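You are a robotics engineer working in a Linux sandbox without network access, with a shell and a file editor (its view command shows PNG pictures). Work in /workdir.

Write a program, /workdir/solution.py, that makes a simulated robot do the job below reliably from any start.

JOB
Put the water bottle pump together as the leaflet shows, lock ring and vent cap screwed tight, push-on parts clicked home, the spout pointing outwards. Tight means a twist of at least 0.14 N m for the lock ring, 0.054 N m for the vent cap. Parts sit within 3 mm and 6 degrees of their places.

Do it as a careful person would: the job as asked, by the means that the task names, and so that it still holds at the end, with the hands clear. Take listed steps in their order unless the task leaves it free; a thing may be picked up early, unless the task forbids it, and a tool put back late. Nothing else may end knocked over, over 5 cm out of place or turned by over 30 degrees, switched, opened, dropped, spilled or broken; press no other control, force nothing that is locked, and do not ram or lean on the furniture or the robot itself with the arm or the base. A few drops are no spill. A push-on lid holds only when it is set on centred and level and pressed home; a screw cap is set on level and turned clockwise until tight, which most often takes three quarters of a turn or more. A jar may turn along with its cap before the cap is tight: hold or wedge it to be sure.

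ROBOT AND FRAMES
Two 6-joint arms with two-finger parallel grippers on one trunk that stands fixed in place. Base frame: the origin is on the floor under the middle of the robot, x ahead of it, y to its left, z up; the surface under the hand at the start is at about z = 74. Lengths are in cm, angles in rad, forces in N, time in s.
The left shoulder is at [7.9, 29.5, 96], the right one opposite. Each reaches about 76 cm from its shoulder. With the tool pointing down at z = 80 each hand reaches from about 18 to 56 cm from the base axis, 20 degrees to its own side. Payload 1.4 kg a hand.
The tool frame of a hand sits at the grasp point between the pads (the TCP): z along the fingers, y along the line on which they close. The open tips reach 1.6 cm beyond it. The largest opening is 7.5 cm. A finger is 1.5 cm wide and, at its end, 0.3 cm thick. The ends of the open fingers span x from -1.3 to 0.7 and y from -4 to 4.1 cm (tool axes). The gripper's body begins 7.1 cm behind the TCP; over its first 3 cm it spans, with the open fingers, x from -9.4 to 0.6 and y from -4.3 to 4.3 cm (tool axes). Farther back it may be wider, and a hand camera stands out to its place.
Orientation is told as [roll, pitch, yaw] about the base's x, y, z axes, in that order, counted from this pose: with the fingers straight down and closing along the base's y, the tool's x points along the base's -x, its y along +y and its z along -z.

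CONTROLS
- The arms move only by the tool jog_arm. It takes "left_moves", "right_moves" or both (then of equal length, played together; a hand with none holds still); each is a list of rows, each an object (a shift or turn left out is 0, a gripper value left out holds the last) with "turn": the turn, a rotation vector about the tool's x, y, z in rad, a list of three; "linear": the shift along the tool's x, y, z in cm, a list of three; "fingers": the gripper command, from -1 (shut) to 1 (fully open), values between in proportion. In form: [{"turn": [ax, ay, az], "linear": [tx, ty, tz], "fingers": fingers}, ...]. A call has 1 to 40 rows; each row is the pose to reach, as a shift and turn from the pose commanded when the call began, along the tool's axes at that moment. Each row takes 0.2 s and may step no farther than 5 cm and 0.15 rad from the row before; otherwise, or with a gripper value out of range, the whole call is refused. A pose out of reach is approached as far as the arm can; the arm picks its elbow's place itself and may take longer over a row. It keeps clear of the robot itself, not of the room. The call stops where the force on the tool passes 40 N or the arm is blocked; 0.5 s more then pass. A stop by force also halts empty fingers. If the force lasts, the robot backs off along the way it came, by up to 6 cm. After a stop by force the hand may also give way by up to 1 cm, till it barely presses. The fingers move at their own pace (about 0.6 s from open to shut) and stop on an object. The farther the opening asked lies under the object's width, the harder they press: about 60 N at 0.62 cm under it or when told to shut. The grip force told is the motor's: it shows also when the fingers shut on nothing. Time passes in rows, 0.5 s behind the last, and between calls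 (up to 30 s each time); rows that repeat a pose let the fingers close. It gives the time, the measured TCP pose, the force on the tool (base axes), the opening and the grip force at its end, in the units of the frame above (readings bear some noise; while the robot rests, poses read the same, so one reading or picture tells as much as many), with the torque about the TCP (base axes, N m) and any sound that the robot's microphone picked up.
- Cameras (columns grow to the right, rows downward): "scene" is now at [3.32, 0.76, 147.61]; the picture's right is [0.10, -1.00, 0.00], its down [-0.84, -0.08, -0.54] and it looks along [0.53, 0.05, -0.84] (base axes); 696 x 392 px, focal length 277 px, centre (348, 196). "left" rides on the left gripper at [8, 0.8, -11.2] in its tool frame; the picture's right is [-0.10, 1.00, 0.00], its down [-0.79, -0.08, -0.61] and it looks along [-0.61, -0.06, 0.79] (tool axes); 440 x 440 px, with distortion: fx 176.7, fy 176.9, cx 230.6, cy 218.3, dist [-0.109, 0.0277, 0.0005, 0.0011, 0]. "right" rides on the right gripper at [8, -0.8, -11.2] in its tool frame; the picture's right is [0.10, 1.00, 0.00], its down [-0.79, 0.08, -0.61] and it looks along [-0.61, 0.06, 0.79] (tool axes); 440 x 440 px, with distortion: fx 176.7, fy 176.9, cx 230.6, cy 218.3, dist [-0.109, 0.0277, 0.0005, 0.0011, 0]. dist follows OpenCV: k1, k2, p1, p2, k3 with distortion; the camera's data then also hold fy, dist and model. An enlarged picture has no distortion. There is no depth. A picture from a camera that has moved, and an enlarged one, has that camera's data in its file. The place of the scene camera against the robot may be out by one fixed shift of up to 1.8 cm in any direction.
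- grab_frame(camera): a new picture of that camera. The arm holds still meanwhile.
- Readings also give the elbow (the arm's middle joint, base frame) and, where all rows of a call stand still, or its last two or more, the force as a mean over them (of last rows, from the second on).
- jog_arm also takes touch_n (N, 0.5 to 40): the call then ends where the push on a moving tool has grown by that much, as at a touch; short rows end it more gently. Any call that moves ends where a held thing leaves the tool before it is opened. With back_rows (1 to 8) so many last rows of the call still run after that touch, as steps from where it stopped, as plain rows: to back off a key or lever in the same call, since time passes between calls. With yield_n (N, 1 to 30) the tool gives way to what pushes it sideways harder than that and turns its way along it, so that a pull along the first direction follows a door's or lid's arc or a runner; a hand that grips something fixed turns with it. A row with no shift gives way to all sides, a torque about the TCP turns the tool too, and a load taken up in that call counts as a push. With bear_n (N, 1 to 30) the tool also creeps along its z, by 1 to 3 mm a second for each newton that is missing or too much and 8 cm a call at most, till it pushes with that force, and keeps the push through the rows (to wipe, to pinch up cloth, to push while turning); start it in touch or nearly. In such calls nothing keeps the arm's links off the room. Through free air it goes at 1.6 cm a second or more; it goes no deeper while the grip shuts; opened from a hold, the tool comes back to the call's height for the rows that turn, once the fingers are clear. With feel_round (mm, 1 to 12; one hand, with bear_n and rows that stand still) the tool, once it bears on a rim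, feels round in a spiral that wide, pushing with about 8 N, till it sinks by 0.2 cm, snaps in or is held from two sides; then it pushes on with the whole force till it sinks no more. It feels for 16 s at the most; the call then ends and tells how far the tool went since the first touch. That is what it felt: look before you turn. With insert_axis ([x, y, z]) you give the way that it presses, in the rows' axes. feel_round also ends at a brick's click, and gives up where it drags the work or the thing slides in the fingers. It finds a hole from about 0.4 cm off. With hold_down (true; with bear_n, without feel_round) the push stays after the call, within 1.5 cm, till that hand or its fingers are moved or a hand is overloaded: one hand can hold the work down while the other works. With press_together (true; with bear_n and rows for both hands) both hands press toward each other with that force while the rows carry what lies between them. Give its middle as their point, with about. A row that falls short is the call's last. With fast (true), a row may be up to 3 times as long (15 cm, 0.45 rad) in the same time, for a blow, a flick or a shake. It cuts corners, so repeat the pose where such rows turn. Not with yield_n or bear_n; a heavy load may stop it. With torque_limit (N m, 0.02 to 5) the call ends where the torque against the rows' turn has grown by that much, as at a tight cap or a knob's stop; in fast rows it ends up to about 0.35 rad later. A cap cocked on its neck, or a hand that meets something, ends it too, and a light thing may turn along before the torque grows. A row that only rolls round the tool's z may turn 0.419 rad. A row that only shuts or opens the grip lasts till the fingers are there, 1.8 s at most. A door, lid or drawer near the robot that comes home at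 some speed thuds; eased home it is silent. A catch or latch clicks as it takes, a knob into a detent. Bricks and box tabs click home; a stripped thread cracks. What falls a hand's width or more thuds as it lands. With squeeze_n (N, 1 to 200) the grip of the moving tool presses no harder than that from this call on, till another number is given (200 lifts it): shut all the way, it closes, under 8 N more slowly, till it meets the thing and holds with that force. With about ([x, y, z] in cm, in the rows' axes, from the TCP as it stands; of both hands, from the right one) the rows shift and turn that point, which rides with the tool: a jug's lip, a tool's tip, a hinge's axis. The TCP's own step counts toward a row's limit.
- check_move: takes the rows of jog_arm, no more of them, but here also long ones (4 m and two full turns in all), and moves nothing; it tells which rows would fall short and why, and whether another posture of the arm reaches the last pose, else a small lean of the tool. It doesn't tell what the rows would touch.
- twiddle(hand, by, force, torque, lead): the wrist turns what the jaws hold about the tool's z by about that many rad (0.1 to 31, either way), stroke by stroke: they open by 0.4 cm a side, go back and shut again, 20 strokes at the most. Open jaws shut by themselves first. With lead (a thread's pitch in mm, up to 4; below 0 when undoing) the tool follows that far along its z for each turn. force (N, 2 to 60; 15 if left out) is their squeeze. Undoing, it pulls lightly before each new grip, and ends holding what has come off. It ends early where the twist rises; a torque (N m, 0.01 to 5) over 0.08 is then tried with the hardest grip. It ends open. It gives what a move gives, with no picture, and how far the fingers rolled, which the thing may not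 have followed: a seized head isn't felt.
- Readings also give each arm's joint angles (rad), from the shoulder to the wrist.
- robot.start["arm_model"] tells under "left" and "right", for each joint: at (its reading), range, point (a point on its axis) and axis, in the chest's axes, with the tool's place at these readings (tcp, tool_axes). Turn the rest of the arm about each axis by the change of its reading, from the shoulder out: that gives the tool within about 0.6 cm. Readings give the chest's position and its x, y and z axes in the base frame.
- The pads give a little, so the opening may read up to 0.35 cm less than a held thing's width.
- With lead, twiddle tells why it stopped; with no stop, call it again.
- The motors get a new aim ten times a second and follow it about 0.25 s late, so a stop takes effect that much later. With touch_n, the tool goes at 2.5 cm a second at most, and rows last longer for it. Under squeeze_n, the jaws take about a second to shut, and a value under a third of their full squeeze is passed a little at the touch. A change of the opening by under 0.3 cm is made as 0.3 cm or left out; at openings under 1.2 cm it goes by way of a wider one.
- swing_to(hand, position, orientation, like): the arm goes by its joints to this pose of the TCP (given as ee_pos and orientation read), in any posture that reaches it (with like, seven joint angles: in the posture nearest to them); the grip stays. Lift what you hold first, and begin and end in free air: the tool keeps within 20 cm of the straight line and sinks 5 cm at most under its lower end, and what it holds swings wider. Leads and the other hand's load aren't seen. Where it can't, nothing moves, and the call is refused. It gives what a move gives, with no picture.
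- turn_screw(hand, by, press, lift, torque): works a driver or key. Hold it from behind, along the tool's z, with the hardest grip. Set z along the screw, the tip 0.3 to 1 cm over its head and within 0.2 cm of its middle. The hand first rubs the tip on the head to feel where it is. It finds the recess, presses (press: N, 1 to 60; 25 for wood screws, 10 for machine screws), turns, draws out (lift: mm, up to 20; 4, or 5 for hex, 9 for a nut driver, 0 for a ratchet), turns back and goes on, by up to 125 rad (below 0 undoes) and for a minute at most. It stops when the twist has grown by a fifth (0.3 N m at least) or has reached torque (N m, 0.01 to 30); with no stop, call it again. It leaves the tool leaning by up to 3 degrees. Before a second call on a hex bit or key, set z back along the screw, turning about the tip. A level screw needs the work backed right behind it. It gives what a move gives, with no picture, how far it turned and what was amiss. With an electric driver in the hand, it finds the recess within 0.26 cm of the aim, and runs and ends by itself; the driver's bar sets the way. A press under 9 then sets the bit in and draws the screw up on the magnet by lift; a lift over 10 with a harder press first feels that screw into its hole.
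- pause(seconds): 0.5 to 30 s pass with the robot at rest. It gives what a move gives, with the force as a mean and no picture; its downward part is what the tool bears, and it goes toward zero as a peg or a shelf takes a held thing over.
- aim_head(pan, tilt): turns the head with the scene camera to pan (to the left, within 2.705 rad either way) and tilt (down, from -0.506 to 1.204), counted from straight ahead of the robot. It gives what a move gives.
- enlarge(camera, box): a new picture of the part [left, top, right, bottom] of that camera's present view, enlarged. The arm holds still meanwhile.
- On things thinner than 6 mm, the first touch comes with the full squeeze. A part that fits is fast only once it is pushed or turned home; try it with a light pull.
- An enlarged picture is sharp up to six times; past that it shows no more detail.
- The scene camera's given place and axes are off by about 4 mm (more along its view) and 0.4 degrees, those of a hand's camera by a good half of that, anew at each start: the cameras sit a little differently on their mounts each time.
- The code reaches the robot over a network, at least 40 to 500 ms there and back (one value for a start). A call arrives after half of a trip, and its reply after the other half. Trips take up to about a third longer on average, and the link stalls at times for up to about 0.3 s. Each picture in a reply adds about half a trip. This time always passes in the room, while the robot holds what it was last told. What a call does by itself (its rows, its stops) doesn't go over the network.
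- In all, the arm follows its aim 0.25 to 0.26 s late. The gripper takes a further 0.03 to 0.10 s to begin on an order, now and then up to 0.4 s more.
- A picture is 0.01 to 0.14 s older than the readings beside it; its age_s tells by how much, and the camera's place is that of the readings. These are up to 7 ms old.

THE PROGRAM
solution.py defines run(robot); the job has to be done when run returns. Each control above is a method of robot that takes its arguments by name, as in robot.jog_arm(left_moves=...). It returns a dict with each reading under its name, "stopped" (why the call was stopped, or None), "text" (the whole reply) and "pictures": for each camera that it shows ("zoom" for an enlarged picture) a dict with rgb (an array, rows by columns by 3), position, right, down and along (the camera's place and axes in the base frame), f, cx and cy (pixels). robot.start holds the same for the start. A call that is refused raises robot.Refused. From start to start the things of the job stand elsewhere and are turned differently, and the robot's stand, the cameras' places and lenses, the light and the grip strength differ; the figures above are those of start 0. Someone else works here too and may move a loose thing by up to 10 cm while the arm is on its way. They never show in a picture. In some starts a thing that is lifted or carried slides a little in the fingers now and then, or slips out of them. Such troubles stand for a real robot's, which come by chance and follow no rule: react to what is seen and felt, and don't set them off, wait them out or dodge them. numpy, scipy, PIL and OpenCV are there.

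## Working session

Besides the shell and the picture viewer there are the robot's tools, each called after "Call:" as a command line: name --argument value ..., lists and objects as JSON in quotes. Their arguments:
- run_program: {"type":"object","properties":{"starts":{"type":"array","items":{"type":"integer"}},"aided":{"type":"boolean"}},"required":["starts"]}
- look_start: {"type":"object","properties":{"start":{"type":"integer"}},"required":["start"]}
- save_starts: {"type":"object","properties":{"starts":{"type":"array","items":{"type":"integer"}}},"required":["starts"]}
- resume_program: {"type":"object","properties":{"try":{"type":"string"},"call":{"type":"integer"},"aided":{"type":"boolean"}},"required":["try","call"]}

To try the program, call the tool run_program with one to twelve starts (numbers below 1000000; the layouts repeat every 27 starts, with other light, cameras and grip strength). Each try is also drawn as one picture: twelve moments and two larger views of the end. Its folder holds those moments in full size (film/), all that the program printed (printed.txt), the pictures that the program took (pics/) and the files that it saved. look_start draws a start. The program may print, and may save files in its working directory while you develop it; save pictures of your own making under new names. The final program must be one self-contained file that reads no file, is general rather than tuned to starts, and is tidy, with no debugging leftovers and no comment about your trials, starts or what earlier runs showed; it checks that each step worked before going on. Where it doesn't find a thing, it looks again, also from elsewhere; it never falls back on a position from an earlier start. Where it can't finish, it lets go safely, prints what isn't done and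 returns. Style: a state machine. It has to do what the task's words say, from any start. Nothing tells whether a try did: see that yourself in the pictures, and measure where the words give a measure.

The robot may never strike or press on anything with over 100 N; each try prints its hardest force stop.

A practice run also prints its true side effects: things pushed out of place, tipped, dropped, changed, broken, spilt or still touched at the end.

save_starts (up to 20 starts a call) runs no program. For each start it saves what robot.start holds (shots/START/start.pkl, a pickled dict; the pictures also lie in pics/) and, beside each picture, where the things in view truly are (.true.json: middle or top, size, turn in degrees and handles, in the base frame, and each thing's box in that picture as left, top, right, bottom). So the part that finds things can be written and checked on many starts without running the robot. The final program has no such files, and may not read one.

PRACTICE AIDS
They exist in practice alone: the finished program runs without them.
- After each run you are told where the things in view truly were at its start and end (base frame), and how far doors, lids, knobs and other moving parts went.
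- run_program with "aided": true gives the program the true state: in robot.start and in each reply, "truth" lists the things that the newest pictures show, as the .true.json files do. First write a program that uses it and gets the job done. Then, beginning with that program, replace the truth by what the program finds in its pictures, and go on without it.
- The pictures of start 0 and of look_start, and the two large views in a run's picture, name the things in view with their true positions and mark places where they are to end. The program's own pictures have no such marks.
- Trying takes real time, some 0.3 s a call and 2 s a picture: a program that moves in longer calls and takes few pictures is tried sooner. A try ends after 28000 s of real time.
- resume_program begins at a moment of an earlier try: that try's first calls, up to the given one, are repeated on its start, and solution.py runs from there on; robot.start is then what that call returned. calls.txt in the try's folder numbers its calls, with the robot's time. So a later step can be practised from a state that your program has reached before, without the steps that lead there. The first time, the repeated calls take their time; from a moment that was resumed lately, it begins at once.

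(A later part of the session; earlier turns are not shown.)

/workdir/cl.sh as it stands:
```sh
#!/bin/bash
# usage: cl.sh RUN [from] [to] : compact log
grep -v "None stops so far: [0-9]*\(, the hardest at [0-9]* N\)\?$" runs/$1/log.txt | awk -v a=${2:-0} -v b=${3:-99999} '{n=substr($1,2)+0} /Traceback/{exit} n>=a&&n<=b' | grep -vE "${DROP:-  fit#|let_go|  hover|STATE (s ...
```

```bash
cd /workdir && DROP='  fit#.* s |station' W=200 ./cl.sh 036_start8 36 124
```

```text
37 fit#25 r spout 0.78 162 [-0.   -0.05 -0.23] [-0.3  0.1  0.3]
37 calibrate right -> True
37 parts [('ring', None), ('dish', [33, 13]), ('ball', [33, 13]), ('cage', None), ('ring', [51, -7]), ('cap', [31, 4]), ('top', None), ('spout', [40, -5]), ('bellows', [50, 3]), ('body', [40, 27]), ('
37 STATE survey seal ring
43 search seal ring   -> False
43 search valve cage   -> False
43 search press top   -> False
46 search riser pipe   -> False
46 seek seal ring
48 fit#32 l pump body 0.78 861 [-0.22 -0.16  0.05] [0.3 0.6 0.1]
49 fit#33 l seal ring 0.45 211 [-0.09  0.01 -0.29] [-1.2  5.3  0.2]
53 fit#34 l seal ring 0.81 204 [-0.   -0.01 -0.01] [-0.  0.  0.]
53 search seal ring   -> True
54 STATE fetch seal ring
54 take seal ring left 0.00
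56 fit#35 l seal ring 0.21 525 [-0.   -0.04 -0.  ] [ 0.2 -0.1 -0.6]
56 TROUBLE Lost('the seal ring is not where it was') reach < take < pick < bring < fetch
56 STATE recover seal ring
57 let_go
58 STATE survey seal ring
64 search valve cage   -> False
64 search press top   -> False
67 search riser pipe   -> False
67 STATE fetch seal ring
67 take seal ring left 0.00
69 fit#43 l seal ring 0.53 516 [ 0.14 -0.16  0.07] [-0.3 -0.4  3.6]
71 hover l 1 calls; miss [ 0.07  0.03 -0.01] [ 0.2 -0.  -0. ] up 28 lag [ 5 15  9 -8 -7  5]
72 fit#44 l seal ring 0.57 632 [ 0.01  0.02 -0.01] [0.3 0.4 1.1]
72 hover l 0 calls; miss [ 0.08  0.04 -0.02] [0.3 0.1 0.4] up 28 lag [ 5 15  9 -8 -7  5]
73 REPLY jog_arm None left hand out of reach, approached as far as the arm can: row 3 (row 3: the arm would meet the robot's body; short by 0.7 cm and 0.017 rad)
73 TROUBLE Setback('the left arm fell short by 0.7 cm and 0.017 rad') run < descend < desc_ < reach < take < pick < bring < fetch
73 STATE recover seal ring
74 let_go
76 STATE survey seal ring
82 search valve cage   -> False
82 search press top   -> False
85 search riser pipe   -> False
85 STATE fetch seal ring
85 take seal ring left 0.00
87 fit#52 l seal ring 0.20 516 [ 0.06  0.04 -0.05] [-0.  -0.2 -0.3]
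87 TROUBLE Lost('the seal ring is not where it was') reach < take < pick < bring < fetch
87 STATE recover seal ring
88 let_go
89 STATE survey seal ring
95 search valve cage   -> False
95 search press top   -> False
98 search riser pipe   -> False
98 STATE fetch seal ring
98 take seal ring left 0.00
100 fit#60 l seal ring 0.54 516 [-0.01 -0.03  0.02] [-0.  0.  0.]
104 hover l 3 calls; miss [0.04 0.15 0.07] [-0.2 -0.3 -0.2] up 26 lag [ -4  21   3  -1 -10   6]
105 fit#61 l seal ring 0.51 637 [ 0.09 -0.01 -0.  ] [0.1 0.3 0.7]
106 hover l 1 calls; miss [0.02 0.05 0.02] [-0.2 -0.4  0.3] up 22 lag [  4  18   3  -4 -10   6]
108 REPLY jog_arm None left hand out of reach, approached as far as the arm can: row 1 (row 1: the arm would meet the robot's body; short by 0.3 cm and 0.017 rad)
109 REPLY jog_arm None left hand out of reach, approached as far as the arm can: row 1 (row 1: the arm would meet the robot's body; short by 0.4 cm and 0.017 rad)
109 TROUBLE Setback('the left arm fell short by 0.4 cm and 0.017 rad') run < descend < desc_ < reach < take < pick < bring < fetch
109 STATE recover seal ring
110 let_go
112 STATE survey seal ring
119 search valve cage   -> True
120 search press top   -> True
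122 search riser pipe   -> True
122 STATE fetch seal ring
122 take seal ring left 0.00
124 fit#72 l seal ring 0.22 519 [ 0.   -0.02  0.05] [ 0.1 -0.3 -0. ]
124 TROUBLE Lost('the seal ring is not where it was') reach < take < pick < bring < fetch
```

```bash
cd /workdir; wc -l src/*; cat src/g_arm.py
```

```text
   104 src/a_geometry.py
   161 src/b_shapes.py
   143 src/c_parts.py
   141 src/d_fit.py
    65 src/e_chain.py
   145 src/f_belief.py
   306 src/g_arm.py
   344 src/h_sight.py
   149 src/i_plan.py
   218 src/j_hands.py
   307 src/k_bench.py
   263 src/l_fit.py
   171 src/m_job.py
  2517 total


# ---------------------------------------------------------------- moving an arm
# The joints are soft springs with friction: a joint comes to rest a lag short of its aim.
# All moves are therefore made in joint space, with the aim led by that lag.

STIFFNESS = np.array([80, 80, 80, 10, 10, 10]) * 100.0          # N cm / rad
RUN_UP = np.array([0.008, 0.04, 0.018, 0.025, 0.025, 0.025])    # a joint is set finely from this far back
EASE = np.array([0.003, 0, 0.008, 0.017, 0.009, 0.008])         # and then its aim is eased off, so that it stays
HOVER = 0.03                                                    # the shoulder's turn for the last descent
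LAG = np.array([[7, 29, 11, 25, 20, 15], [7, 29, 23, 25, 20, 15]]) / 1000      # going back, going forward
MOST_LAG = np.array([15, 60, 45, 55, 50, 65]) / 1000
SLACK = np.array([0.0008, 0.0008, 0.001, 0.002, 0.002, 0.002])


class Setback(Exception):
    """Something didn't go as planned, and the step has to be taken up again."""


class Blocked(Setback):
    """An arm has met something."""


class Link:
    """The robot; every reply updates both arms, and a click that is heard is noted."""

    def __init__(self, robot):
        self.robot, self.arms, self.clicked = robot, [], False

    def call(self, name, **arguments):
        reply = getattr(self.robot, name)(**arguments)
        if "left_ee_pos" in reply:
            self.clicked |= bool(re.search("heard:.*(snap|click)", reply["text"]))
            for arm in self.arms:
                arm.read(reply)
        return reply


class Arm:
    """An arm with its gripper and camera. q are the joints as read, aim as commanded, pose is the true tool pose."""

    def __init__(self, link, side, belief):
        start = link.robot.start
        self.link, self.side, self.belief, self.chain = link, side, belief, Chain(start, side)
        self.sign = 1 if side == "left" else -1
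        self.way = np.array([1, 1, 1, -1, 1, 1])
        self.lag = LAG.copy()
        # Joint offsets, backlash, sag, passing slack, the base's pose and the tool's.
        self.errors = np.r_[np.zeros(6), [-0.002, -0.001, -0.001, -0.004, -0.004, -0.004], np.zeros(21)]
        belief.start(self, variance([0.03] * 6, [0.002] * 6, [0.006] * 3, SLACK, [0.4] * 3, [0.008] * 3,
                                    [0.25] * 3, [0.006] * 3))
        self.q = self.aim = np.array(start[side + "_joint angles"])[REAL_JOINTS]
        self.read(start)
        self.aim, self.strain, self.aim_known = self.q.copy(), np.zeros(6), True
        self.load, self.grasp, self.held_width, self.mount_error = None, None, 0.0, np.eye(4)
        self.lens = {key: value for key, value in start["pictures"][side].items() if key != "rgb"}
        self.mount, self.wood = inv(self.reading) @ camera_frame(self.lens), np.zeros(3)
        self.home = np.array([-0.35, -0.15, 1.75, 1.2, np.pi / 2, 0])
        link.arms.append(self)

    # ------------------------------------------------------------ where it is

    def read(self, reply):
        def own(name):
            return np.array(reply[f"{self.side}_{name}"], float)
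        self.reading = pose(own("ee_pos"), Rotation.from_euler("xyz", own("orientation")).as_matrix() @ DOWN)
        q = self.chain.inverse(self.reading)
        coarse = own("joint angles")[REAL_JOINTS]
        q = coarse if q is None or abs(q - coarse).max() > 0.02 else q
        keep = np.ones(len(self.errors))
        keep[15:21] = np.exp(-np.sqrt(abs(q - self.q)))
        self.errors *= keep
        self.belief.fade(self, keep, variance(np.zeros(15), SLACK * np.sqrt(1 - keep[15:21] ** 2), np.zeros(12)))
        self.q, self.width, self.grip_force = q, float(own("width")), float(own("grip_force"))
        self.wrench = np.r_[own("ft_force"), 100 * own("ft_torque")]

    def joint_terms(self, q, play):
        """How the first 21 errors turn the joints."""
        pitch = np.cumsum(q[1:4])
        arms = np.sin(pitch + np.angle(self.chain.links)) * (1, 1, 0.8)
        sag = np.zeros((6, 3))
        sag[1:4] = np.diag(np.cumsum(arms[::-1])[::-1])
        return np.c_[np.eye(6), np.diag(play), sag, np.eye(6)]

    def ends(self):
        base = pose(self.chain.points[0])
        return nudged(base, self.errors[21:27]) @ inv(base), nudged(np.eye(4), self.errors[27:])

    @property
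    def play(self):
        return np.tanh((self.aim - self.q) / 0.006)

    def pose_at(self, q, play=None):
        base, tool = self.ends()
        return base @ self.chain.forward(q + self.joint_terms(q, self.way if play is None else play) @ self.errors[:21]) @ tool

    @property
    def pose(self):
        return self.pose_at(self.q, self.play)

    def joints_for(self, T, room=0.06):
        """The joints, as read, that put the tool at T; None if it can't get there."""
        base, tool = self.ends()
        q = self.chain.inverse(inv(base) @ T @ inv(tool))
        if q is not None:
            q = q - self.joint_terms(q, self.way) @ self.errors[:21]
            if self.chain.room(q) >= room:
                return q
        return None

    def terms(self, point):
        T = self.pose
        joints = self.chain.jacobian(self.q + self.errors[:6], point) @ self.joint_terms(self.q, self.play)
        return [(self, np.c_[joints, lever(self.chain.points[0], point), lever(T[:3, 3], point) @ twice(T[:3, :3])])]

    def correct(self, step):
        self.errors += step

    def believed(self, told=None):
        """Where the hand's camera truly is, given where the robot says it is."""
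        return self.pose @ inv(self.mount_error) @ (self.mount if told is None else inv(self.reading) @ told)

    def beads(self, q=None, width=None, own_view=False):
        """Spheres that cover the arm: the fingers first, then the hand and the links."""
        q, width = self.q if q is None else q, self.width if width is None else width
        T, points, _ = self.chain.unfold(q + self.joint_terms(q, self.way) @ self.errors[:21])
        base, tool = self.ends()
        fingers = FINGER_BEADS + (0, width / 2, 0, 0)
        lens = np.zeros((0, 4)) if own_view else [np.r_[self.mount[:3, 3], 1.8]]
        hand = np.vstack([fingers, fingers * (1, -1, 1, 1), HAND_BEADS, lens])
        links = [np.r_[points[i] + s * (points[i + 1] - points[i]), 4.2] for i in (1, 2) for s in (0.25, 0.5, 0.75, 1)]
        links = np.array([*links, np.r_[points[4], 3.8]])
        return np.vstack([np.c_[apply(base @ T @ tool, hand[:, :3]), hand[:, 3]],
                          np.c_[apply(base, links[:, :3]), links[:, 3]]])

    def screens(self, own_view):
        """The arm as shapes that hide things from a camera."""
        T = self.pose
        rest = self.beads(own_view=own_view)[2 * len(FINGER_BEADS) + 12:]
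        return [*[(FINGER_HULLS[s], T @ pose(s * self.width / 2 * EY)) for s in (-1, 1)], (PALM, T),
                ([Beads(rest)], np.eye(4))]

    # ------------------------------------------------------------ commands

    def run(self, aims, width=None, **options):
        """Takes the aim through these joint angles, a row or more for each."""
        path, last = [], self.aim
        for aim in aims:
            step = gap(self.chain.forward(aim), self.chain.forward(last))
            count = 1 + int(max(norm(step[:3]) / 3.6, norm(step[3:]) / 0.125, abs(aim - last).max() / 0.14))
            path += [last + (aim - last) * (i + 1) / count for i in range(count)]
            last = aim
        fingers = {} if width is None else {"fingers": float(np.clip(2 * width / OPENING - 1, -1, 1))}
        for first in range(0, len(path), 40):
            back = inv(self.chain.forward(self.aim))
            poses = [back @ self.chain.forward(aim) for aim in path[first:first + 40]]
            rows = [{"linear": T[:3, 3].tolist(), "turn": rotvec(T[:3, :3]).tolist(), **fingers} for T in poses]
            self.aim = path[first:first + 40][-1].copy()
            reply = self.link.call("jog_arm", **{self.side + "_moves": rows}, **options)
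            short = re.search(r"short by ([\d.]+) cm and ([\d.]+) rad", reply["text"])
            self.aim_known &= not (reply["stopped"] or short)
            if reply["stopped"] or (short and (float(short[1]) > 0.3 or float(short[2]) > 0.12)):
                self.aim, self.strain = self.q.copy(), np.zeros(6)
                if reply["stopped"]:
                    raise Blocked(f"the {self.side} arm {reply['stopped']}")
                raise Setback(f"the {self.side} arm fell {short[0]}")

    def lead(self, way):
        """The lag of each joint when it goes that way."""
        return np.where(way > 0, self.lag[1], -self.lag[0]) * (way != 0)

    def learn_lag(self, aim, way):
        for j in np.flatnonzero(way):
            at = int(way[j] > 0), j
            self.lag[at] += 0.6 * (np.clip((aim[j] - self.q[j]) * way[j], LAG[at] / 3, MOST_LAG[j]) - self.lag[at])

    def follow(self, path, width=None, strains=None, **options):
        """Takes the joints themselves through these angles; strains are their deflections by a push."""
        aims, last, mark = [], self.q, self.q
        lead = np.clip(self.aim - self.q - self.strain, -self.lag[0] - 0.005, self.lag[1] + 0.005)
        for q, strain in zip(path, strains or [np.zeros(6)] * len(path)):
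            going = abs(q - mark) > 0.002
            lead, mark = np.where(going, self.lead(np.sign(q - mark)), lead), np.where(going, q, mark)
            if abs(q - last).max() > 0.12:
                aims.append(last + lead + 0.15 * (q - last))
            aims.append(q + lead + strain)
            last, self.strain = q, strain
        self.run(aims, width, **options)

    def strain_for(self, q, point, force):
        """The deflection of the joints that pushes down at point with this force."""
        return -force * self.chain.jacobian(q + self.errors[:6], point)[2] / STIFFNESS

    def find_aim(self):
        """After a stop the commanded pose is in doubt; a move to an absolute pose, in free air, settles it."""
        if not self.aim_known or self.chain.bend(self.q) < 0 or (abs(self.aim - self.q) > MOST_LAG + 0.02).any():
            self.aim, self.strain = self.q.copy(), np.zeros(6)
            self.aim[1:4] += max(0.3 - self.chain.bend(self.q), 0) * np.array([-0.6, 1, -0.4])
            T = self.chain.forward(self.aim)
            self.link.call("swing_to", hand=self.side, position=T[:3, 3].tolist(),
                           orientation=Rotation.from_matrix(T[:3, :3] @ DOWN).as_euler("xyz").tolist(),
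                           like=np.insert(self.aim, 2, 0).tolist())
            self.aim_known = True

    def line(self, T, step=1.2):
        """The joints along the straight way from here to T; None if part of it is out of reach."""
        here = self.pose
        d = gap(T, here)
        count = 1 + int(max(norm(d[:3]) / step, norm(d[3:]) / 0.1))
        path = [self.joints_for(nudged(here, d * (i + 1) / count), room=0.03) for i in range(count)]
        return None if any(q is None for q in path) else path

    def slide_to(self, T, width=None, step=1.2, **options):
        path = self.line(T, step)
        if path is None:
            raise Setback(f"the {self.side} arm can't go straight there")
        self.follow(path, width, **options)

    def eased(self):
        """The aim, taken back so far that no joint is about to slip."""
        return self.q + np.clip(self.aim - self.q, EASE - LAG[0] - (0, 0, 0.003, 0, 0, 0), LAG[1] - EASE)

    def set_joints(self, target, chosen):
        """Sets the chosen joints finely: each steps back and comes up from its usual side."""
        way = self.way * chosen
        behind = (target - self.q) * way > np.minimum(RUN_UP, 0.025)
        back = np.where(behind, self.q + self.lead(way), target - way * RUN_UP + self.lead(-way))
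        back = np.where(chosen, back, self.eased())
        end = np.where(chosen, target + self.lead(way), self.eased())
        self.run([back, back, back, (back + end) / 2, end, end, end, end - way * EASE])
        self.learn_lag(end, way)

    def nearest(self, T, point, chosen, weights):
        """The joints that come nearest to T when only the chosen ones turn, and the weighted miss at point."""
        local, q = apply(inv(T), point), self.q.copy()
        play = np.where(chosen, self.way, self.play)
        for _ in range(4):
            here = self.pose_at(q, play)
            miss = weights * np.r_[point - apply(here, local), gap(T, here)[3:]]
            J = weights[:, None] * self.chain.jacobian(q + self.errors[:6], apply(here, local))[:, chosen]
            q[chosen] += np.linalg.lstsq(J, miss, rcond=None)[0]
        return q, miss

    def hover(self, T, point, within=0.08, tilt=0.02, turn=0.05, height=HOVER):
        """Stands so that the shoulder alone, coming down, takes the tool to T. Tells if it had to move."""
        weights = 1 / np.array([within, within, within, tilt, tilt, turn])
        for attempt in range(7):
            for joints, enough in (([1], 1.0), ([0, 1, 3], 0.7), ([0, 1, 3, 4, 5], 0.7), (range(6), np.inf)):
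                chosen = np.isin(range(6), joints)
                q, miss = self.nearest(T, point, chosen, weights)
                if max(norm(miss[:3]), norm(miss[3:5]), abs(miss[5])) < enough * (1 + 0.1 * attempt):
                    break
            if abs(q - self.q).max() > 0.35 or self.chain.room(q) < 0.02 or self.chain.bend(q) < 0.15:
                raise Setback(f"the {self.side} arm can't be set there")
            q[1] -= height
            chosen &= abs(q - self.q) > 0.0004
            chosen[1] = abs(q[1] - self.q[1]) > 0.3 * height
            if not chosen.any():
                return attempt > 0
            self.set_joints(q, chosen)
        return True

    def descend(self, T, point):
        """Comes down from hovering, by the shoulder alone, till point is at its height or touches."""
        shoulder = np.arange(6) == 1

        def missing():
            return self.nearest(T, point, shoulder, np.array([0, 0, 1, 0, 0, 0]))[0][1] - self.q[1]

        end = np.where(shoulder, self.q + missing() + max(self.lag[1, 1], 0.024), self.eased())
        self.run([self.eased(), (self.eased() + end) / 2, end])
        for _ in range(2):
            if missing() > 0.003:
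                self.run([self.aim + shoulder * (missing() + 0.002)])

    def sink(self, T, point, depth):
        """Goes straight down the line of T by depth, by the shoulder and the wrist alone."""
        top = apply(self.pose @ inv(T), point)[2] - point[2]
        moving, weights = np.isin(range(6), [1, 3]), np.array([1, 1, 3, 0, 0, 0])
        heights = top - np.linspace(0, depth, 1 + int(np.ceil(depth / 0.3)))[1:]
        self.follow([self.nearest(lifted(T, h), point + h * EZ, moving, weights)[0] for h in heights])

    def bear(self, point, force):
        """Pushes straight down at point, from where it is, and keeps pushing."""
        rest = self.q + self.lead(self.way) * (0, 1, 0, 0.5, 0, 0)
        self.strain = self.strain_for(self.q, point, force)
        self.run([rest + share * self.strain for share in (0.2, 0.4, 0.6, 0.8, 0.9, 1, 1, 1)])

    def relax(self, width=None):
        strain, self.strain = self.strain, np.zeros(6)
        self.run([self.q + share * strain for share in (0.7, 0.35, 0)], width)

    def circle(self, centre, lean, yaw, press=0.0):
        """Turns the hand slowly to this yaw, its fingertips round centre, pressing down meanwhile, and lets it settle."""
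        turn = wrap(yaw - tool_yaw(self.pose))
        yaws = np.linspace(yaw - turn, yaw, 2 + int(abs(turn) / 0.05))[1:]
        path = [self.joints_for(tip_at(centre, tool_axes(y, lean)), 0.03) for y in (*yaws, yaw, yaw)]
        if any(q is None for q in path):
            raise Setback(f"the {self.side} arm can't turn there")
        self.follow(path, strains=[self.strain_for(q, centre, press * min(1, (i + 1) / 2)) for i, q in enumerate(path)])

    def open(self, width):
        self.run([self.aim] * 2, min(width, OPENING))

    def shut(self, force):
        self.run([self.aim] * 3, 0, squeeze_n=force)
```

```bash
cd /workdir; cat src/j_hands.py src/l_fit.py
```

```text
# ---------------------------------------------------------------- taking and putting

class Lost(Setback):
    """A part isn't where it was believed to be."""

    def __init__(self, part):
        super().__init__(f"the {part.kind.name} is not where it was")
        self.part = part


class Hands:
    """The two arms' everyday skills."""

    def __init__(self, robot):
        self.link, self.belief = Link(robot), Belief()
        self.arms = [Arm(self.link, side, self.belief) for side in ("left", "right")]
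        clearest_first = (SEAL, DISH, BALL, CAGE, RING, CAP, TOP, SPOUT, BELLOWS, BODY, PIPE)
        self.parts = {kind: Part(kind, self.belief) for kind in clearest_first}
        self.body, self.dish = self.parts[BODY], self.parts[DISH]
        self.ball_in_dish()
        self.sight = Sight(self.link, self.belief, list(self.parts.values()))
        self.chance, self.whim = np.random.default_rng(0), 0.0      # after setbacks, other grasps get their turn

    def ball_in_dish(self):
        self.parts[BALL].attach(pose(DISH_FLOOR * EZ), self.dish, variance([0.03] * 3, [0.01] * 3))
        self.dish.fitted = [self.parts[BALL]]

    def partner(self, arm):
        return self.arms[arm is self.arms[0]]

    def room(self, arm, leave_out=(), alone=False):
        partner = self.partner(arm)
        return Room(self.sight, arm, leave_out, partner.beads(partner.home if alone else None))

    def travel(self, arm, goal, width=None):
        """Goes to these joint angles by a clear way."""
        if goal is None:
            raise Setback(f"out of the {arm.side} arm's reach")
        arm.find_aim()
        carried = None if arm.load is None else apply(arm.load.local, arm.load.skin())
        arm.follow(self.room(arm).route(goal, max(arm.width, width or 0), carried), width)
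        self.check_load(arm)

    def park(self, arm):
        if abs(arm.q - arm.home).max() > 0.1:
            self.travel(arm, arm.home)

    def check_load(self, arm):
        part = arm.load
        if part is not None and arm.width < 0.6 * arm.held_width:
            arm.load = None
            part.forget()
            raise Lost(part)

    def viewpoint(self, arm, point, turn, lean, distance):
        """Joints from which the hand's camera sees the point just ahead of the fingers; None if there are none."""
        R = tool_axes(azimuth(point - arm.chain.points[0]) + turn, lean)
        lens = arm.mount[:3, 3]
        q = arm.joints_for(pose(point - R @ (lens + distance * unit(np.array([3.5, 0, 1.5]) - lens)), R), 0.1)
        return q if q is not None and self.room(arm).clearance(q) > 3.5 else None

    def calibrate(self, arm):
        """Learns the arm's errors by looking at the parts from a few sides."""
        self.park(self.partner(arm))
        loose = [p for p in self.parts.values() if p.loose]
        lens_known, seen = False, 0
        for spot, turn, lean in (((40, 12), 0, 0.15), ((44, 0), 1.2, 0.1), ((40, 28), -1.2, 0.1), ((58, 8), 0, 0.6),
                                 ((34, 0), -0.7, 0.0), ((48, 20), 0.5, 0.4)):
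            spot = np.array([spot[0], arm.sign * spot[1], TABLE])
            for part in sorted(loose, key=lambda p: norm(p.middle - spot) - 2 * p.kind.across):
                q = self.viewpoint(arm, part.middle, turn, lean, 25.0)
                if q is not None:
                    self.travel(arm, q, OPENING)
                    if not lens_known:
                        arm.wood = self.sight.table.wood(self.sight.zoom(arm))
                        lens_known = self.sight.calibrate_lens(arm)
                    view = self.sight.zoom(arm, part.middle, 10.0)
                    for near in sorted(loose, key=lambda p: norm(p.middle - part.middle))[:4]:
                        if view.inside(view.project(near.middle), 25):
                            seen += self.sight.measure(view, near, least=0.6)
                    break
            if seen >= 9:
                break
        return lens_known and seen >= 3

    def choose_grasp(self, part, cost):
        """The grasp with the most room and the least cost, and what cost made of it; cost gives None for a useless one."""
        options = []
        for arm in self.arms:
            room = self.room(arm, [part, part.parent or part], alone=True)
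            for grasp in grasps(arm, part, part.pose):
                clear = standing(room, grasp, part.pose @ grasp.tool)
                if clear is not None:
                    q = arm.joints_for(part.pose @ grasp.tool)
                    options.append((2 * grasp.slant + 0.25 * abs(q[5]) - clear + self.whim * self.chance.random(), grasp))
        best = (np.inf, None, None)
        for own, grasp in sorted(options, key=lambda option: option[0]):
            if own < best[0]:
                more = cost(grasp)
                if more is not None and own + more[0] < best[0]:
                    best = (own + more[0], grasp, more[1])
        return best[1:]

    def reach(self, part, grasp):
        """Looks, goes down round the part, looks again and lands the open fingers."""
        arm, sign = grasp.arm, self.dish if part.parent is self.dish else part
        planned = part.pose
        self.travel(arm, arm.joints_for(grasp.above(planned @ grasp.tool), 0.03), grasp.opening)
        if not self.sight.look(arm, sign, reach=1.5):
            raise Lost(sign)
        if norm(gap(part.pose, planned) * (1, 1, 1, 5, 5, 5)) > 2.5:
            raise Setback(f"the {part.kind.name} has moved")
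        T = part.pose @ grasp.tool
        arm.slide_to(lifted(T, 1.4))
        arm.hover(T, apply(T, TIP * EZ), within=0.25, tilt=0.03)
        if not self.sight.look(arm, sign, least=0.4):
            raise Lost(sign)
        T = part.pose @ grasp.tool
        arm.hover(T, apply(T, TIP * EZ), within=0.12, tilt=0.02)
        arm.descend(T, apply(T, TIP * EZ))

    def take(self, part, grasp):
        """Shuts the fingers on the part."""
        arm = grasp.arm
        self.reach(part, grasp)
        local = inv(arm.pose) @ part.pose
        arm.shut(part.kind.squeeze)
        if not grasp.width - 0.6 < arm.width < grasp.width + 0.35:
            if isinstance(part.parent, Part):
                part.forget()
            raise Lost(part)
        standing_up = abs(part.pose[2, 2]) > 0.8
        if standing_up and part.kind.round:
            local[1, 3] = local[1, 2] * (local[2, 3] - 0.5) / local[2, 2]
        part.attach(local, arm, variance(0.1, 0.12, 0.12, 0.02, 0.03, 0.03))
        arm.load, arm.grasp, arm.held_width = part, grasp, arm.width
        if not standing_up:
            part.loosen(self.sight.freedom(part))

    def lift(self, arm, height):
        arm.slide_to(drawn_up(arm.pose, height))
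        self.check_load(arm)

    def withdraw(self, arm):
        """Eases off, opens a hand that carries nothing, and takes it up over the things round it."""
        if arm.strain.any():
            arm.relax()
        if arm.load is None and arm.grip_force > 2:
            arm.open(arm.width + 1.2)
        T, columns = arm.pose, self.room(arm).columns
        lowest = apply(T, [TIP * EZ, *(apply(arm.load.local, arm.load.skin()) if arm.load else [])])[:, 2].min()
        near = np.linalg.norm(columns[:, :2] - T[:2, 3], axis=1) < columns[:, 2] + 5
        height = max(columns[near, 3].max(initial=0) + 1.5, TABLE + 4) - lowest
        while height > 0.5 and arm.line(drawn_up(T, height)) is None:
            height -= 1
        if height > 0.5:
            self.lift(arm, height)

    def pick(self, part, grasp):
        self.park(self.partner(grasp.arm))
        self.take(part, grasp)
        self.withdraw(grasp.arm)

    def release(self, arm, by):
        arm.open(arm.width + by)
        arm.load = None

    def put_down(self, arm, place):
        """Sets what the hand holds on the table with this pose."""
        part, grasp = arm.load, arm.grasp
        self.travel(arm, arm.joints_for(grasp.above(place @ grasp.tool), 0.03))
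        self.sight.look(arm, part)
        T = lifted(place, -0.05) @ inv(part.local)
        with contextlib.suppress(Blocked):      # it has come to stand on something
            arm.slide_to(lifted(T, 1.4))
            arm.hover(T, place[:3, 3], within=0.3, tilt=0.025, turn=0.05)
            arm.descend(T, place[:3, 3])
        self.check_load(arm)
        self.release(arm, part.kind.play)
        part.rest(set_down(part.kind, part.pose))
        if part.kind is BALL and self.dish.known and norm((part.middle - self.dish.middle)[:2]) < 2:
            self.ball_in_dish()
        self.lift(arm, grasp.rise)

    def view(self, arms, point, distance):
        """Takes one of these arms to where its camera sees the point, and returns it; None if none gets there."""
        for lean in (0.1, 0.4, 0.7):
            for arm in sorted(arms, key=lambda arm: norm(arm.chain.points[0] - point)):
                for turn in self.whim * self.chance.uniform(-0.4, 0.4) + np.array([0, 0.6, -0.6]):
                    q = self.viewpoint(arm, point, turn, lean, distance)
                    if q is not None:
                        self.travel(arm, q, OPENING)
                        return arm
        return None

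    def seek(self, part):
        """Searches for a part with the hands' cameras: on the pump, in the dish and all over the table."""
        homes = [(self.dish, pose(DISH_FLOOR * EZ))] * (part.kind is BALL) + [(self.body, part.kind.seat)]
        for parent, at in homes if part.kind in STEPS else []:
            arm = self.view(self.arms, parent.middle, 25.0) if parent.known else None
            if arm is not None:
                self.sight.look(arm, parent)
                part.attach(at, parent, variance(0.5, 0.5, 0.3 + part.kind.entry / 2, 0.12, 0.12, 0.2))
                seen = self.sight.look(arm, part, least=0.55)
                self.park(arm)
                if seen:
                    if parent is self.dish:
                        self.ball_in_dish()
                    return True
                part.forget()
        for arm in self.arms:
            for x, y in ((38, 8), (38, 32), (60, 32), (60, 8)):
                if not part.known and self.view([arm], np.array([x, arm.sign * y, TABLE]), 34.0):
                    self.sight.search(part, self.sight.zoom(arm), [])
            self.park(arm)
        return part.known


# ---------------------------------------------------------------- fitting parts

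PUSH_ON = (CAGE, PIPE, SPOUT, TOP)
PUSHES = (16, 24, 30, 34)               # N
TIGHT = {RING: 0.14, CAP: 0.054}        # N m
THREAD_TURN = 6 * np.pi
SLIPPING_GRIP = 23                      # N; the pads slip on a tight ring or cap before its thread suffers


class Fitter(Bench):
    """Sets parts on the pump, pushes them home and screws them tight."""

    holder = None       # the arm that holds the pump
    turned = 0.0        # how far the part that was set on last has been turned

    def look_at_both(self, camera, part):
        return self.sight.look(camera, self.body, least=0.45) and self.sight.look(camera, part, least=0.45)

    def inspect(self, arm, part):
        """Looks at a part on the pump from where the hand is, and with the hand clear. Tells if it was seen."""
        seen = False
        if norm(arm.pose[:3, 3] - part.middle) < 8:
            seen = self.look_at_both(arm, part)
            self.withdraw(arm)
        elif self.view([arm], part.middle, 22.0) is None:
            raise Setback(f"the {part.kind.name} can't be looked at")
        return self.look_at_both(arm, part) or seen

    def off_seat(self, part):
        """How far the part is beside and above its seat, and how far it is tilted or turned."""
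        T = inv(self.body.pose @ part.kind.seat) @ part.pose
        if part.kind is BALL:
            return norm(apply(T, BALL.middle)[:2]), (apply(T, BALL.middle) - BALL.middle)[2], 0.0
        return norm(T[:2, 3]), T[2, 3], angle_between(T[:3, 2], EZ) if part.kind.round else norm(rotvec(T[:3, :3]))

    # ------------------------------------------------------------ holding the pump

    def hold(self, helper, kind):
        """Stands the fingertips on the table, either side of one of the pump's arms, and grips that arm."""
        if self.holder is None:
            grasp = self.holding(helper, kind, self.body.pose)
            self.reach(self.body, grasp)
            self.holder, helper.grasp = helper, grasp
            tips = apply(helper.pose, (FINGER_EDGE, 0, TIP))
            helper.bear(tips, 5)
            helper.shut(200)
            helper.bear(tips, 12)
            self.body.loosen(variance(0.2, 0.2, 0, 0, 0, 0.05))
            if abs(helper.width - grasp.width) > 0.4:
                raise Setback("the pump isn't held")

    def let_go(self):
        helper, self.holder = self.holder, None
        if helper is not None:
            helper.open(helper.grasp.opening)
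            helper.relax()
            self.body.loosen(variance(0.2, 0.2, 0, 0, 0, 0.04))
            self.lift(helper, helper.grasp.rise)

    # ------------------------------------------------------------ setting a part on

    def approach(self, arm):
        """Brings what the hand holds over its seat. Returns its seated pose in the body's frame."""
        part = arm.load
        room = self.work_room(arm, part.kind, self.body.pose)
        ways = room and list(self.approaches(room, part.kind, inv(part.local), self.body.pose))
        if not ways:
            raise Setback(f"the {part.kind.name} can't be fitted as it is held")
        place = min(ways, key=lambda way: way[0])[1]
        self.travel(arm, arm.joints_for(lifted(self.body.pose @ place, part.kind.entry + 4) @ inv(part.local), 0.03))
        return place

    def land(self, arm, target):
        """Lands the held part at the pose that target() gives from the latest pictures."""
        part = arm.load
        tilt, turn = (0.2, 0.2) if part.kind is BALL else (0.02, 0.05 if part.kind.round else 0.015)

        def look():
            if not self.sight.look(arm, self.body, least=0.45):
                raise Lost(self.body)
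            self.check_load(arm)
            if not self.sight.look(arm, part, least=0.45):
                raise Setback(f"the {part.kind.name} can't be seen in the hand")

        look()
        arm.slide_to(lifted(target(), 1.5) @ inv(part.local))
        for attempt in range(5):
            T = target()
            if not arm.hover(T @ inv(part.local), T[:3, 3], 0.05 + 0.02 * attempt, tilt, turn) and attempt:
                break
            look()
            if attempt == 0:
                self.look_at_both(self.sight.head, part)
        T = target()
        arm.descend(T @ inv(part.local), T[:3, 3])

    def lower(self, arm, place, height):
        """Sinks the held part, along the line of its seat, to this height over it."""
        part, T = arm.load, self.body.pose @ place
        for _ in range(4):
            depth = self.off_seat(part)[1] - height
            if depth > 0.1:
                middle = lifted(T, height + max(depth - 1.3, 0))
                arm.sink(middle @ inv(part.local), middle[:3, 3], min(depth, 1.3))

    def push(self, arm, point, forces=PUSHES):
        """Pushes down harder and harder, until something clicks home."""
        for force in forces:
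            if not self.link.clicked:
                arm.bear(point, force)
                arm.relax()

    def hook(self, arm, place):
        """Passes the lock ring's lip over the bellows, which it only just clears.

        The tilted ring dips its low edge beside the bellows' top, is drawn against it, and levels about that edge."""
        ring, bellows = arm.load, self.parts[BELLOWS]
        side = arm.chain.axes[0, 2] * unit(cross(EZ, bellows.middle - arm.chain.points[0]))

        def edge(past, depth):
            return apply(bellows.pose, BELLOWS_TOP * EZ) + (past - LIP_RADIUS) * side - depth * EZ

        def target(tilt, past, depth):
            level = (self.body.pose @ place)[:3, :3]
            R = rot(tilt * cross(side, EZ)) @ level
            return pose(edge(past, depth) - R @ level.T @ (LIP * EZ - LIP_RADIUS * side), R)

        def joints(tilt, past, depth, *moving):
            return arm.nearest(target(tilt, past, depth) @ inv(ring.local), edge(past, depth), np.isin(range(6), moving),
                               np.array([1, 1, 0.3, 5, 5, 0]))[0]

        for _ in range(4):
            self.land(arm, lambda: target(0.22, -0.35, 0.22))
            arm.follow([joints(0.22, past, 0.22, 0) for past in (-0.15, 0.05, 0.25, 0.35)]
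                       + [joints(tilt, min(0.35, 6 * tilt), 0.4, 0, 3, 4) for tilt in np.linspace(0.2, 0, 11)])
            T = target(0, 0, 0.9)
            arm.sink(T @ inv(ring.local), T[:3, 3], 0.6)
            before = ring.local.copy()
            self.look_at_both(arm, ring)
            if (inv(bellows.pose) @ ring.pose)[2, 3] + LIP < BELLOWS_TOP - 0.45 and norm(gap(ring.local, before)[3:]) < 0.05:
                return
            arm.slide_to(lifted(arm.pose, 2.5))
        raise Setback("the lock ring catches on the bellows")

    def leave(self, arm):
        """Lets the part go where it is on the pump; all but the push-on parts then drop into place."""
        part = arm.load
        T, kind = part.pose, part.kind
        if kind not in PUSH_ON:
            T = lifted(self.body.pose @ kind.seat, kind.thread)
        in_neck = kind is CAGE and apply(inv(self.body.pose) @ arm.pose, TIP * EZ)[2] < NECK + 0.25
        self.release(arm, 0.6 if in_neck else 1.2)      # fingers that open in the neck would jam there
        part.put(T, self.body, variance(0.12, 0.12, 0.4, 0.06, 0.06, 0.05))

    def engage(self, arm, place):
        """Lands the held part on its peg, again and again until it sinks onto it."""
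        kind = arm.load.kind
        for _ in range(4):
            self.land(arm, lambda: lifted(self.body.pose @ place, kind.entry))
            self.lower(arm, place, kind.entry - 0.6)
            if self.off_seat(arm.load)[1] < kind.entry - 0.25 or kind is CAGE:
                return
            arm.slide_to(lifted(arm.pose, 2.0))
        raise Setback(f"the {kind.name} doesn't go onto its peg")

    def set_on(self, arm):
        """Puts what the hand holds on the pump; a push-on part is pushed home."""
        part, self.link.clicked, self.turned = arm.load, False, 0.0
        kind, place = part.kind, self.approach(arm)
        if kind is RING:
            self.hook(arm, place)
            self.lower(arm, place, 1.4)
        elif kind in (*PUSH_ON, CAP):
            if kind.brace:
                self.hold(self.partner(arm), kind)
            self.engage(arm, place)
        else:
            self.land(arm, lambda: lifted(self.body.pose @ place, kind.entry))
        if kind is BELLOWS:
            self.lower(arm, place, 0.0)
        if kind in PUSH_ON:
            arm.shut(200)
            self.push(arm, part.pose[:3, 3])
        self.leave(arm)

    def press(self, arm, part):
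        """Presses on the top of a part that stands proud, with the fingertips; those for the seal straddle the boss."""
        kind, at = part.kind, self.body.pose
        if kind.brace:
            self.hold(self.partner(arm), kind)
        top = (kind.bulk[kind.bulk[:, 0] == 0, 2].max() + max(self.off_seat(part)[1], 0)) * EZ
        tool = tip_at(top, tool_axes(np.pi, kind.lean))
        ways = list(self.approaches(self.work_room(arm, kind, at) or self.room(arm), kind, tool, at))
        if not ways:
            raise Setback(f"the {kind.name} can't be reached")
        place = min(ways, key=lambda way: way[0] + self.whim * self.chance.random())[1]
        grasp = Grasp(arm, at, at @ place @ tool, 0.0, self.body.columns()[:, 3].max())
        grasp.opening = 2.3 if kind is SEAL else 0.0
        self.reach(self.body, grasp)
        self.push(arm, apply(arm.pose, TIP * EZ), (24, 32, 36) if kind in PUSH_ON else (5,))
        part.attach(kind.seat, self.body, variance(0.12, 0.12, 0.4, 0.06, 0.06, 0.1))

    def centre(self, arm, seal):
        """Shuts the fingers lightly on a seal that hangs on the neck's rim, so that it drops in when they open."""
        at, T = self.body.pose, inv(self.body.pose) @ seal.pose
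        overhang = azimuth(at[:3, :3] @ (T[:3, 3] - 2 * T[:3, 2]))
        hands = [tip_at(apply(at, (NECK + 0.2) * EZ), tool_axes(overhang + t))
                 for off in (0, 0.3, -0.3, 0.6, -0.6, 1, -1) for t in (off + np.pi / 2, off - np.pi / 2)]
        room = self.room(arm, [self.body])
        for hand in hands:
            grasp = Grasp(arm, at, hand, SEAL.width + 0.6, TABLE + NECK + 1)
            if standing(room, grasp, hand) is not None:
                self.reach(self.body, grasp)
                arm.shut(SEAL.squeeze)
                arm.open(grasp.opening)
                seal.attach(SEAL.seat, self.body, variance(0.12, 0.12, 0.6, 0.08, 0.08, 0.1))
                return
        raise Setback("the seal ring can't be reached")

    # ------------------------------------------------------------ screwing

    def stroke(self, arm, part, lean, first, last, grip):
        """Turns to the first yaw, grips the part if asked, turns to the last yaw and opens. Returns the twist."""
        centre = part.pose[:3, 3] + (part.kind.hold - TIP) * EZ
        arm.circle(centre, lean, first)
        if grip:
            arm.shut(SLIPPING_GRIP)
            if abs(arm.width - part.kind.width) > 0.4:
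                raise Setback(f"the fingers miss the {part.kind.name}")
        start = tool_yaw(arm.pose)
        arm.circle(centre, lean, last, 3.0 * grip)
        twist = abs(arm.q - arm.aim)[5] * STIFFNESS[5] / 100
        self.turned += grip * wrap(start - tool_yaw(arm.pose))
        arm.relax(min(part.kind.width + part.kind.play, OPENING))
        return twist

    def point_outwards(self, arm, spout):
        self.hold(self.partner(arm), SPOUT)
        self.reach(self.body, Grasp(arm, self.body.pose, spout.pose @ from_above(SPOUT), SPOUT.width, TABLE + PUMP_TOP))
        self.stroke(arm, spout, SPOUT.lean, tool_yaw(arm.pose), azimuth(-self.body.pose[:3, 0]), grip=True)
        spout.attach(SPOUT.seat, self.body, variance(0.05, 0.05, 0.05, 0.02, 0.02, 0.15))

    def screw(self, arm, part):
        """Turns the ring or cap down its thread. Tells if the twist showed, stroke after stroke, that it is tight."""
        kind = part.kind
        if self.holder is None:
            self.park(arm)
            self.hold(self.partner(arm), kind)
        grasp, lean, yaws = self.turning(arm, kind, self.body.pose)
        if len(yaws) < 4:
            raise Setback(f"no room to turn the {kind.name}")
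        self.reach(self.body, grasp)
        twists = [self.stroke(arm, part, lean, yaws[0], yaws[-1], grip=False) for _ in range(2)]
        plenty, running = max(self.turned + 6, 1.7 * THREAD_TURN), 2 if kind is RING else 3
        while self.turned < plenty:
            twists.append(self.stroke(arm, part, lean, yaws[0], yaws[-1], grip=True))
            part.local[2, 3] = kind.seat[2, 3] + kind.thread * max(1 - self.turned / THREAD_TURN, 0)
            if len(twists) > 4 and self.turned > THREAD_TURN:
                if min(twists[-running:]) > np.median(twists[:-running]) + 1.5 * TIGHT[kind]:
                    return True
        return False
```

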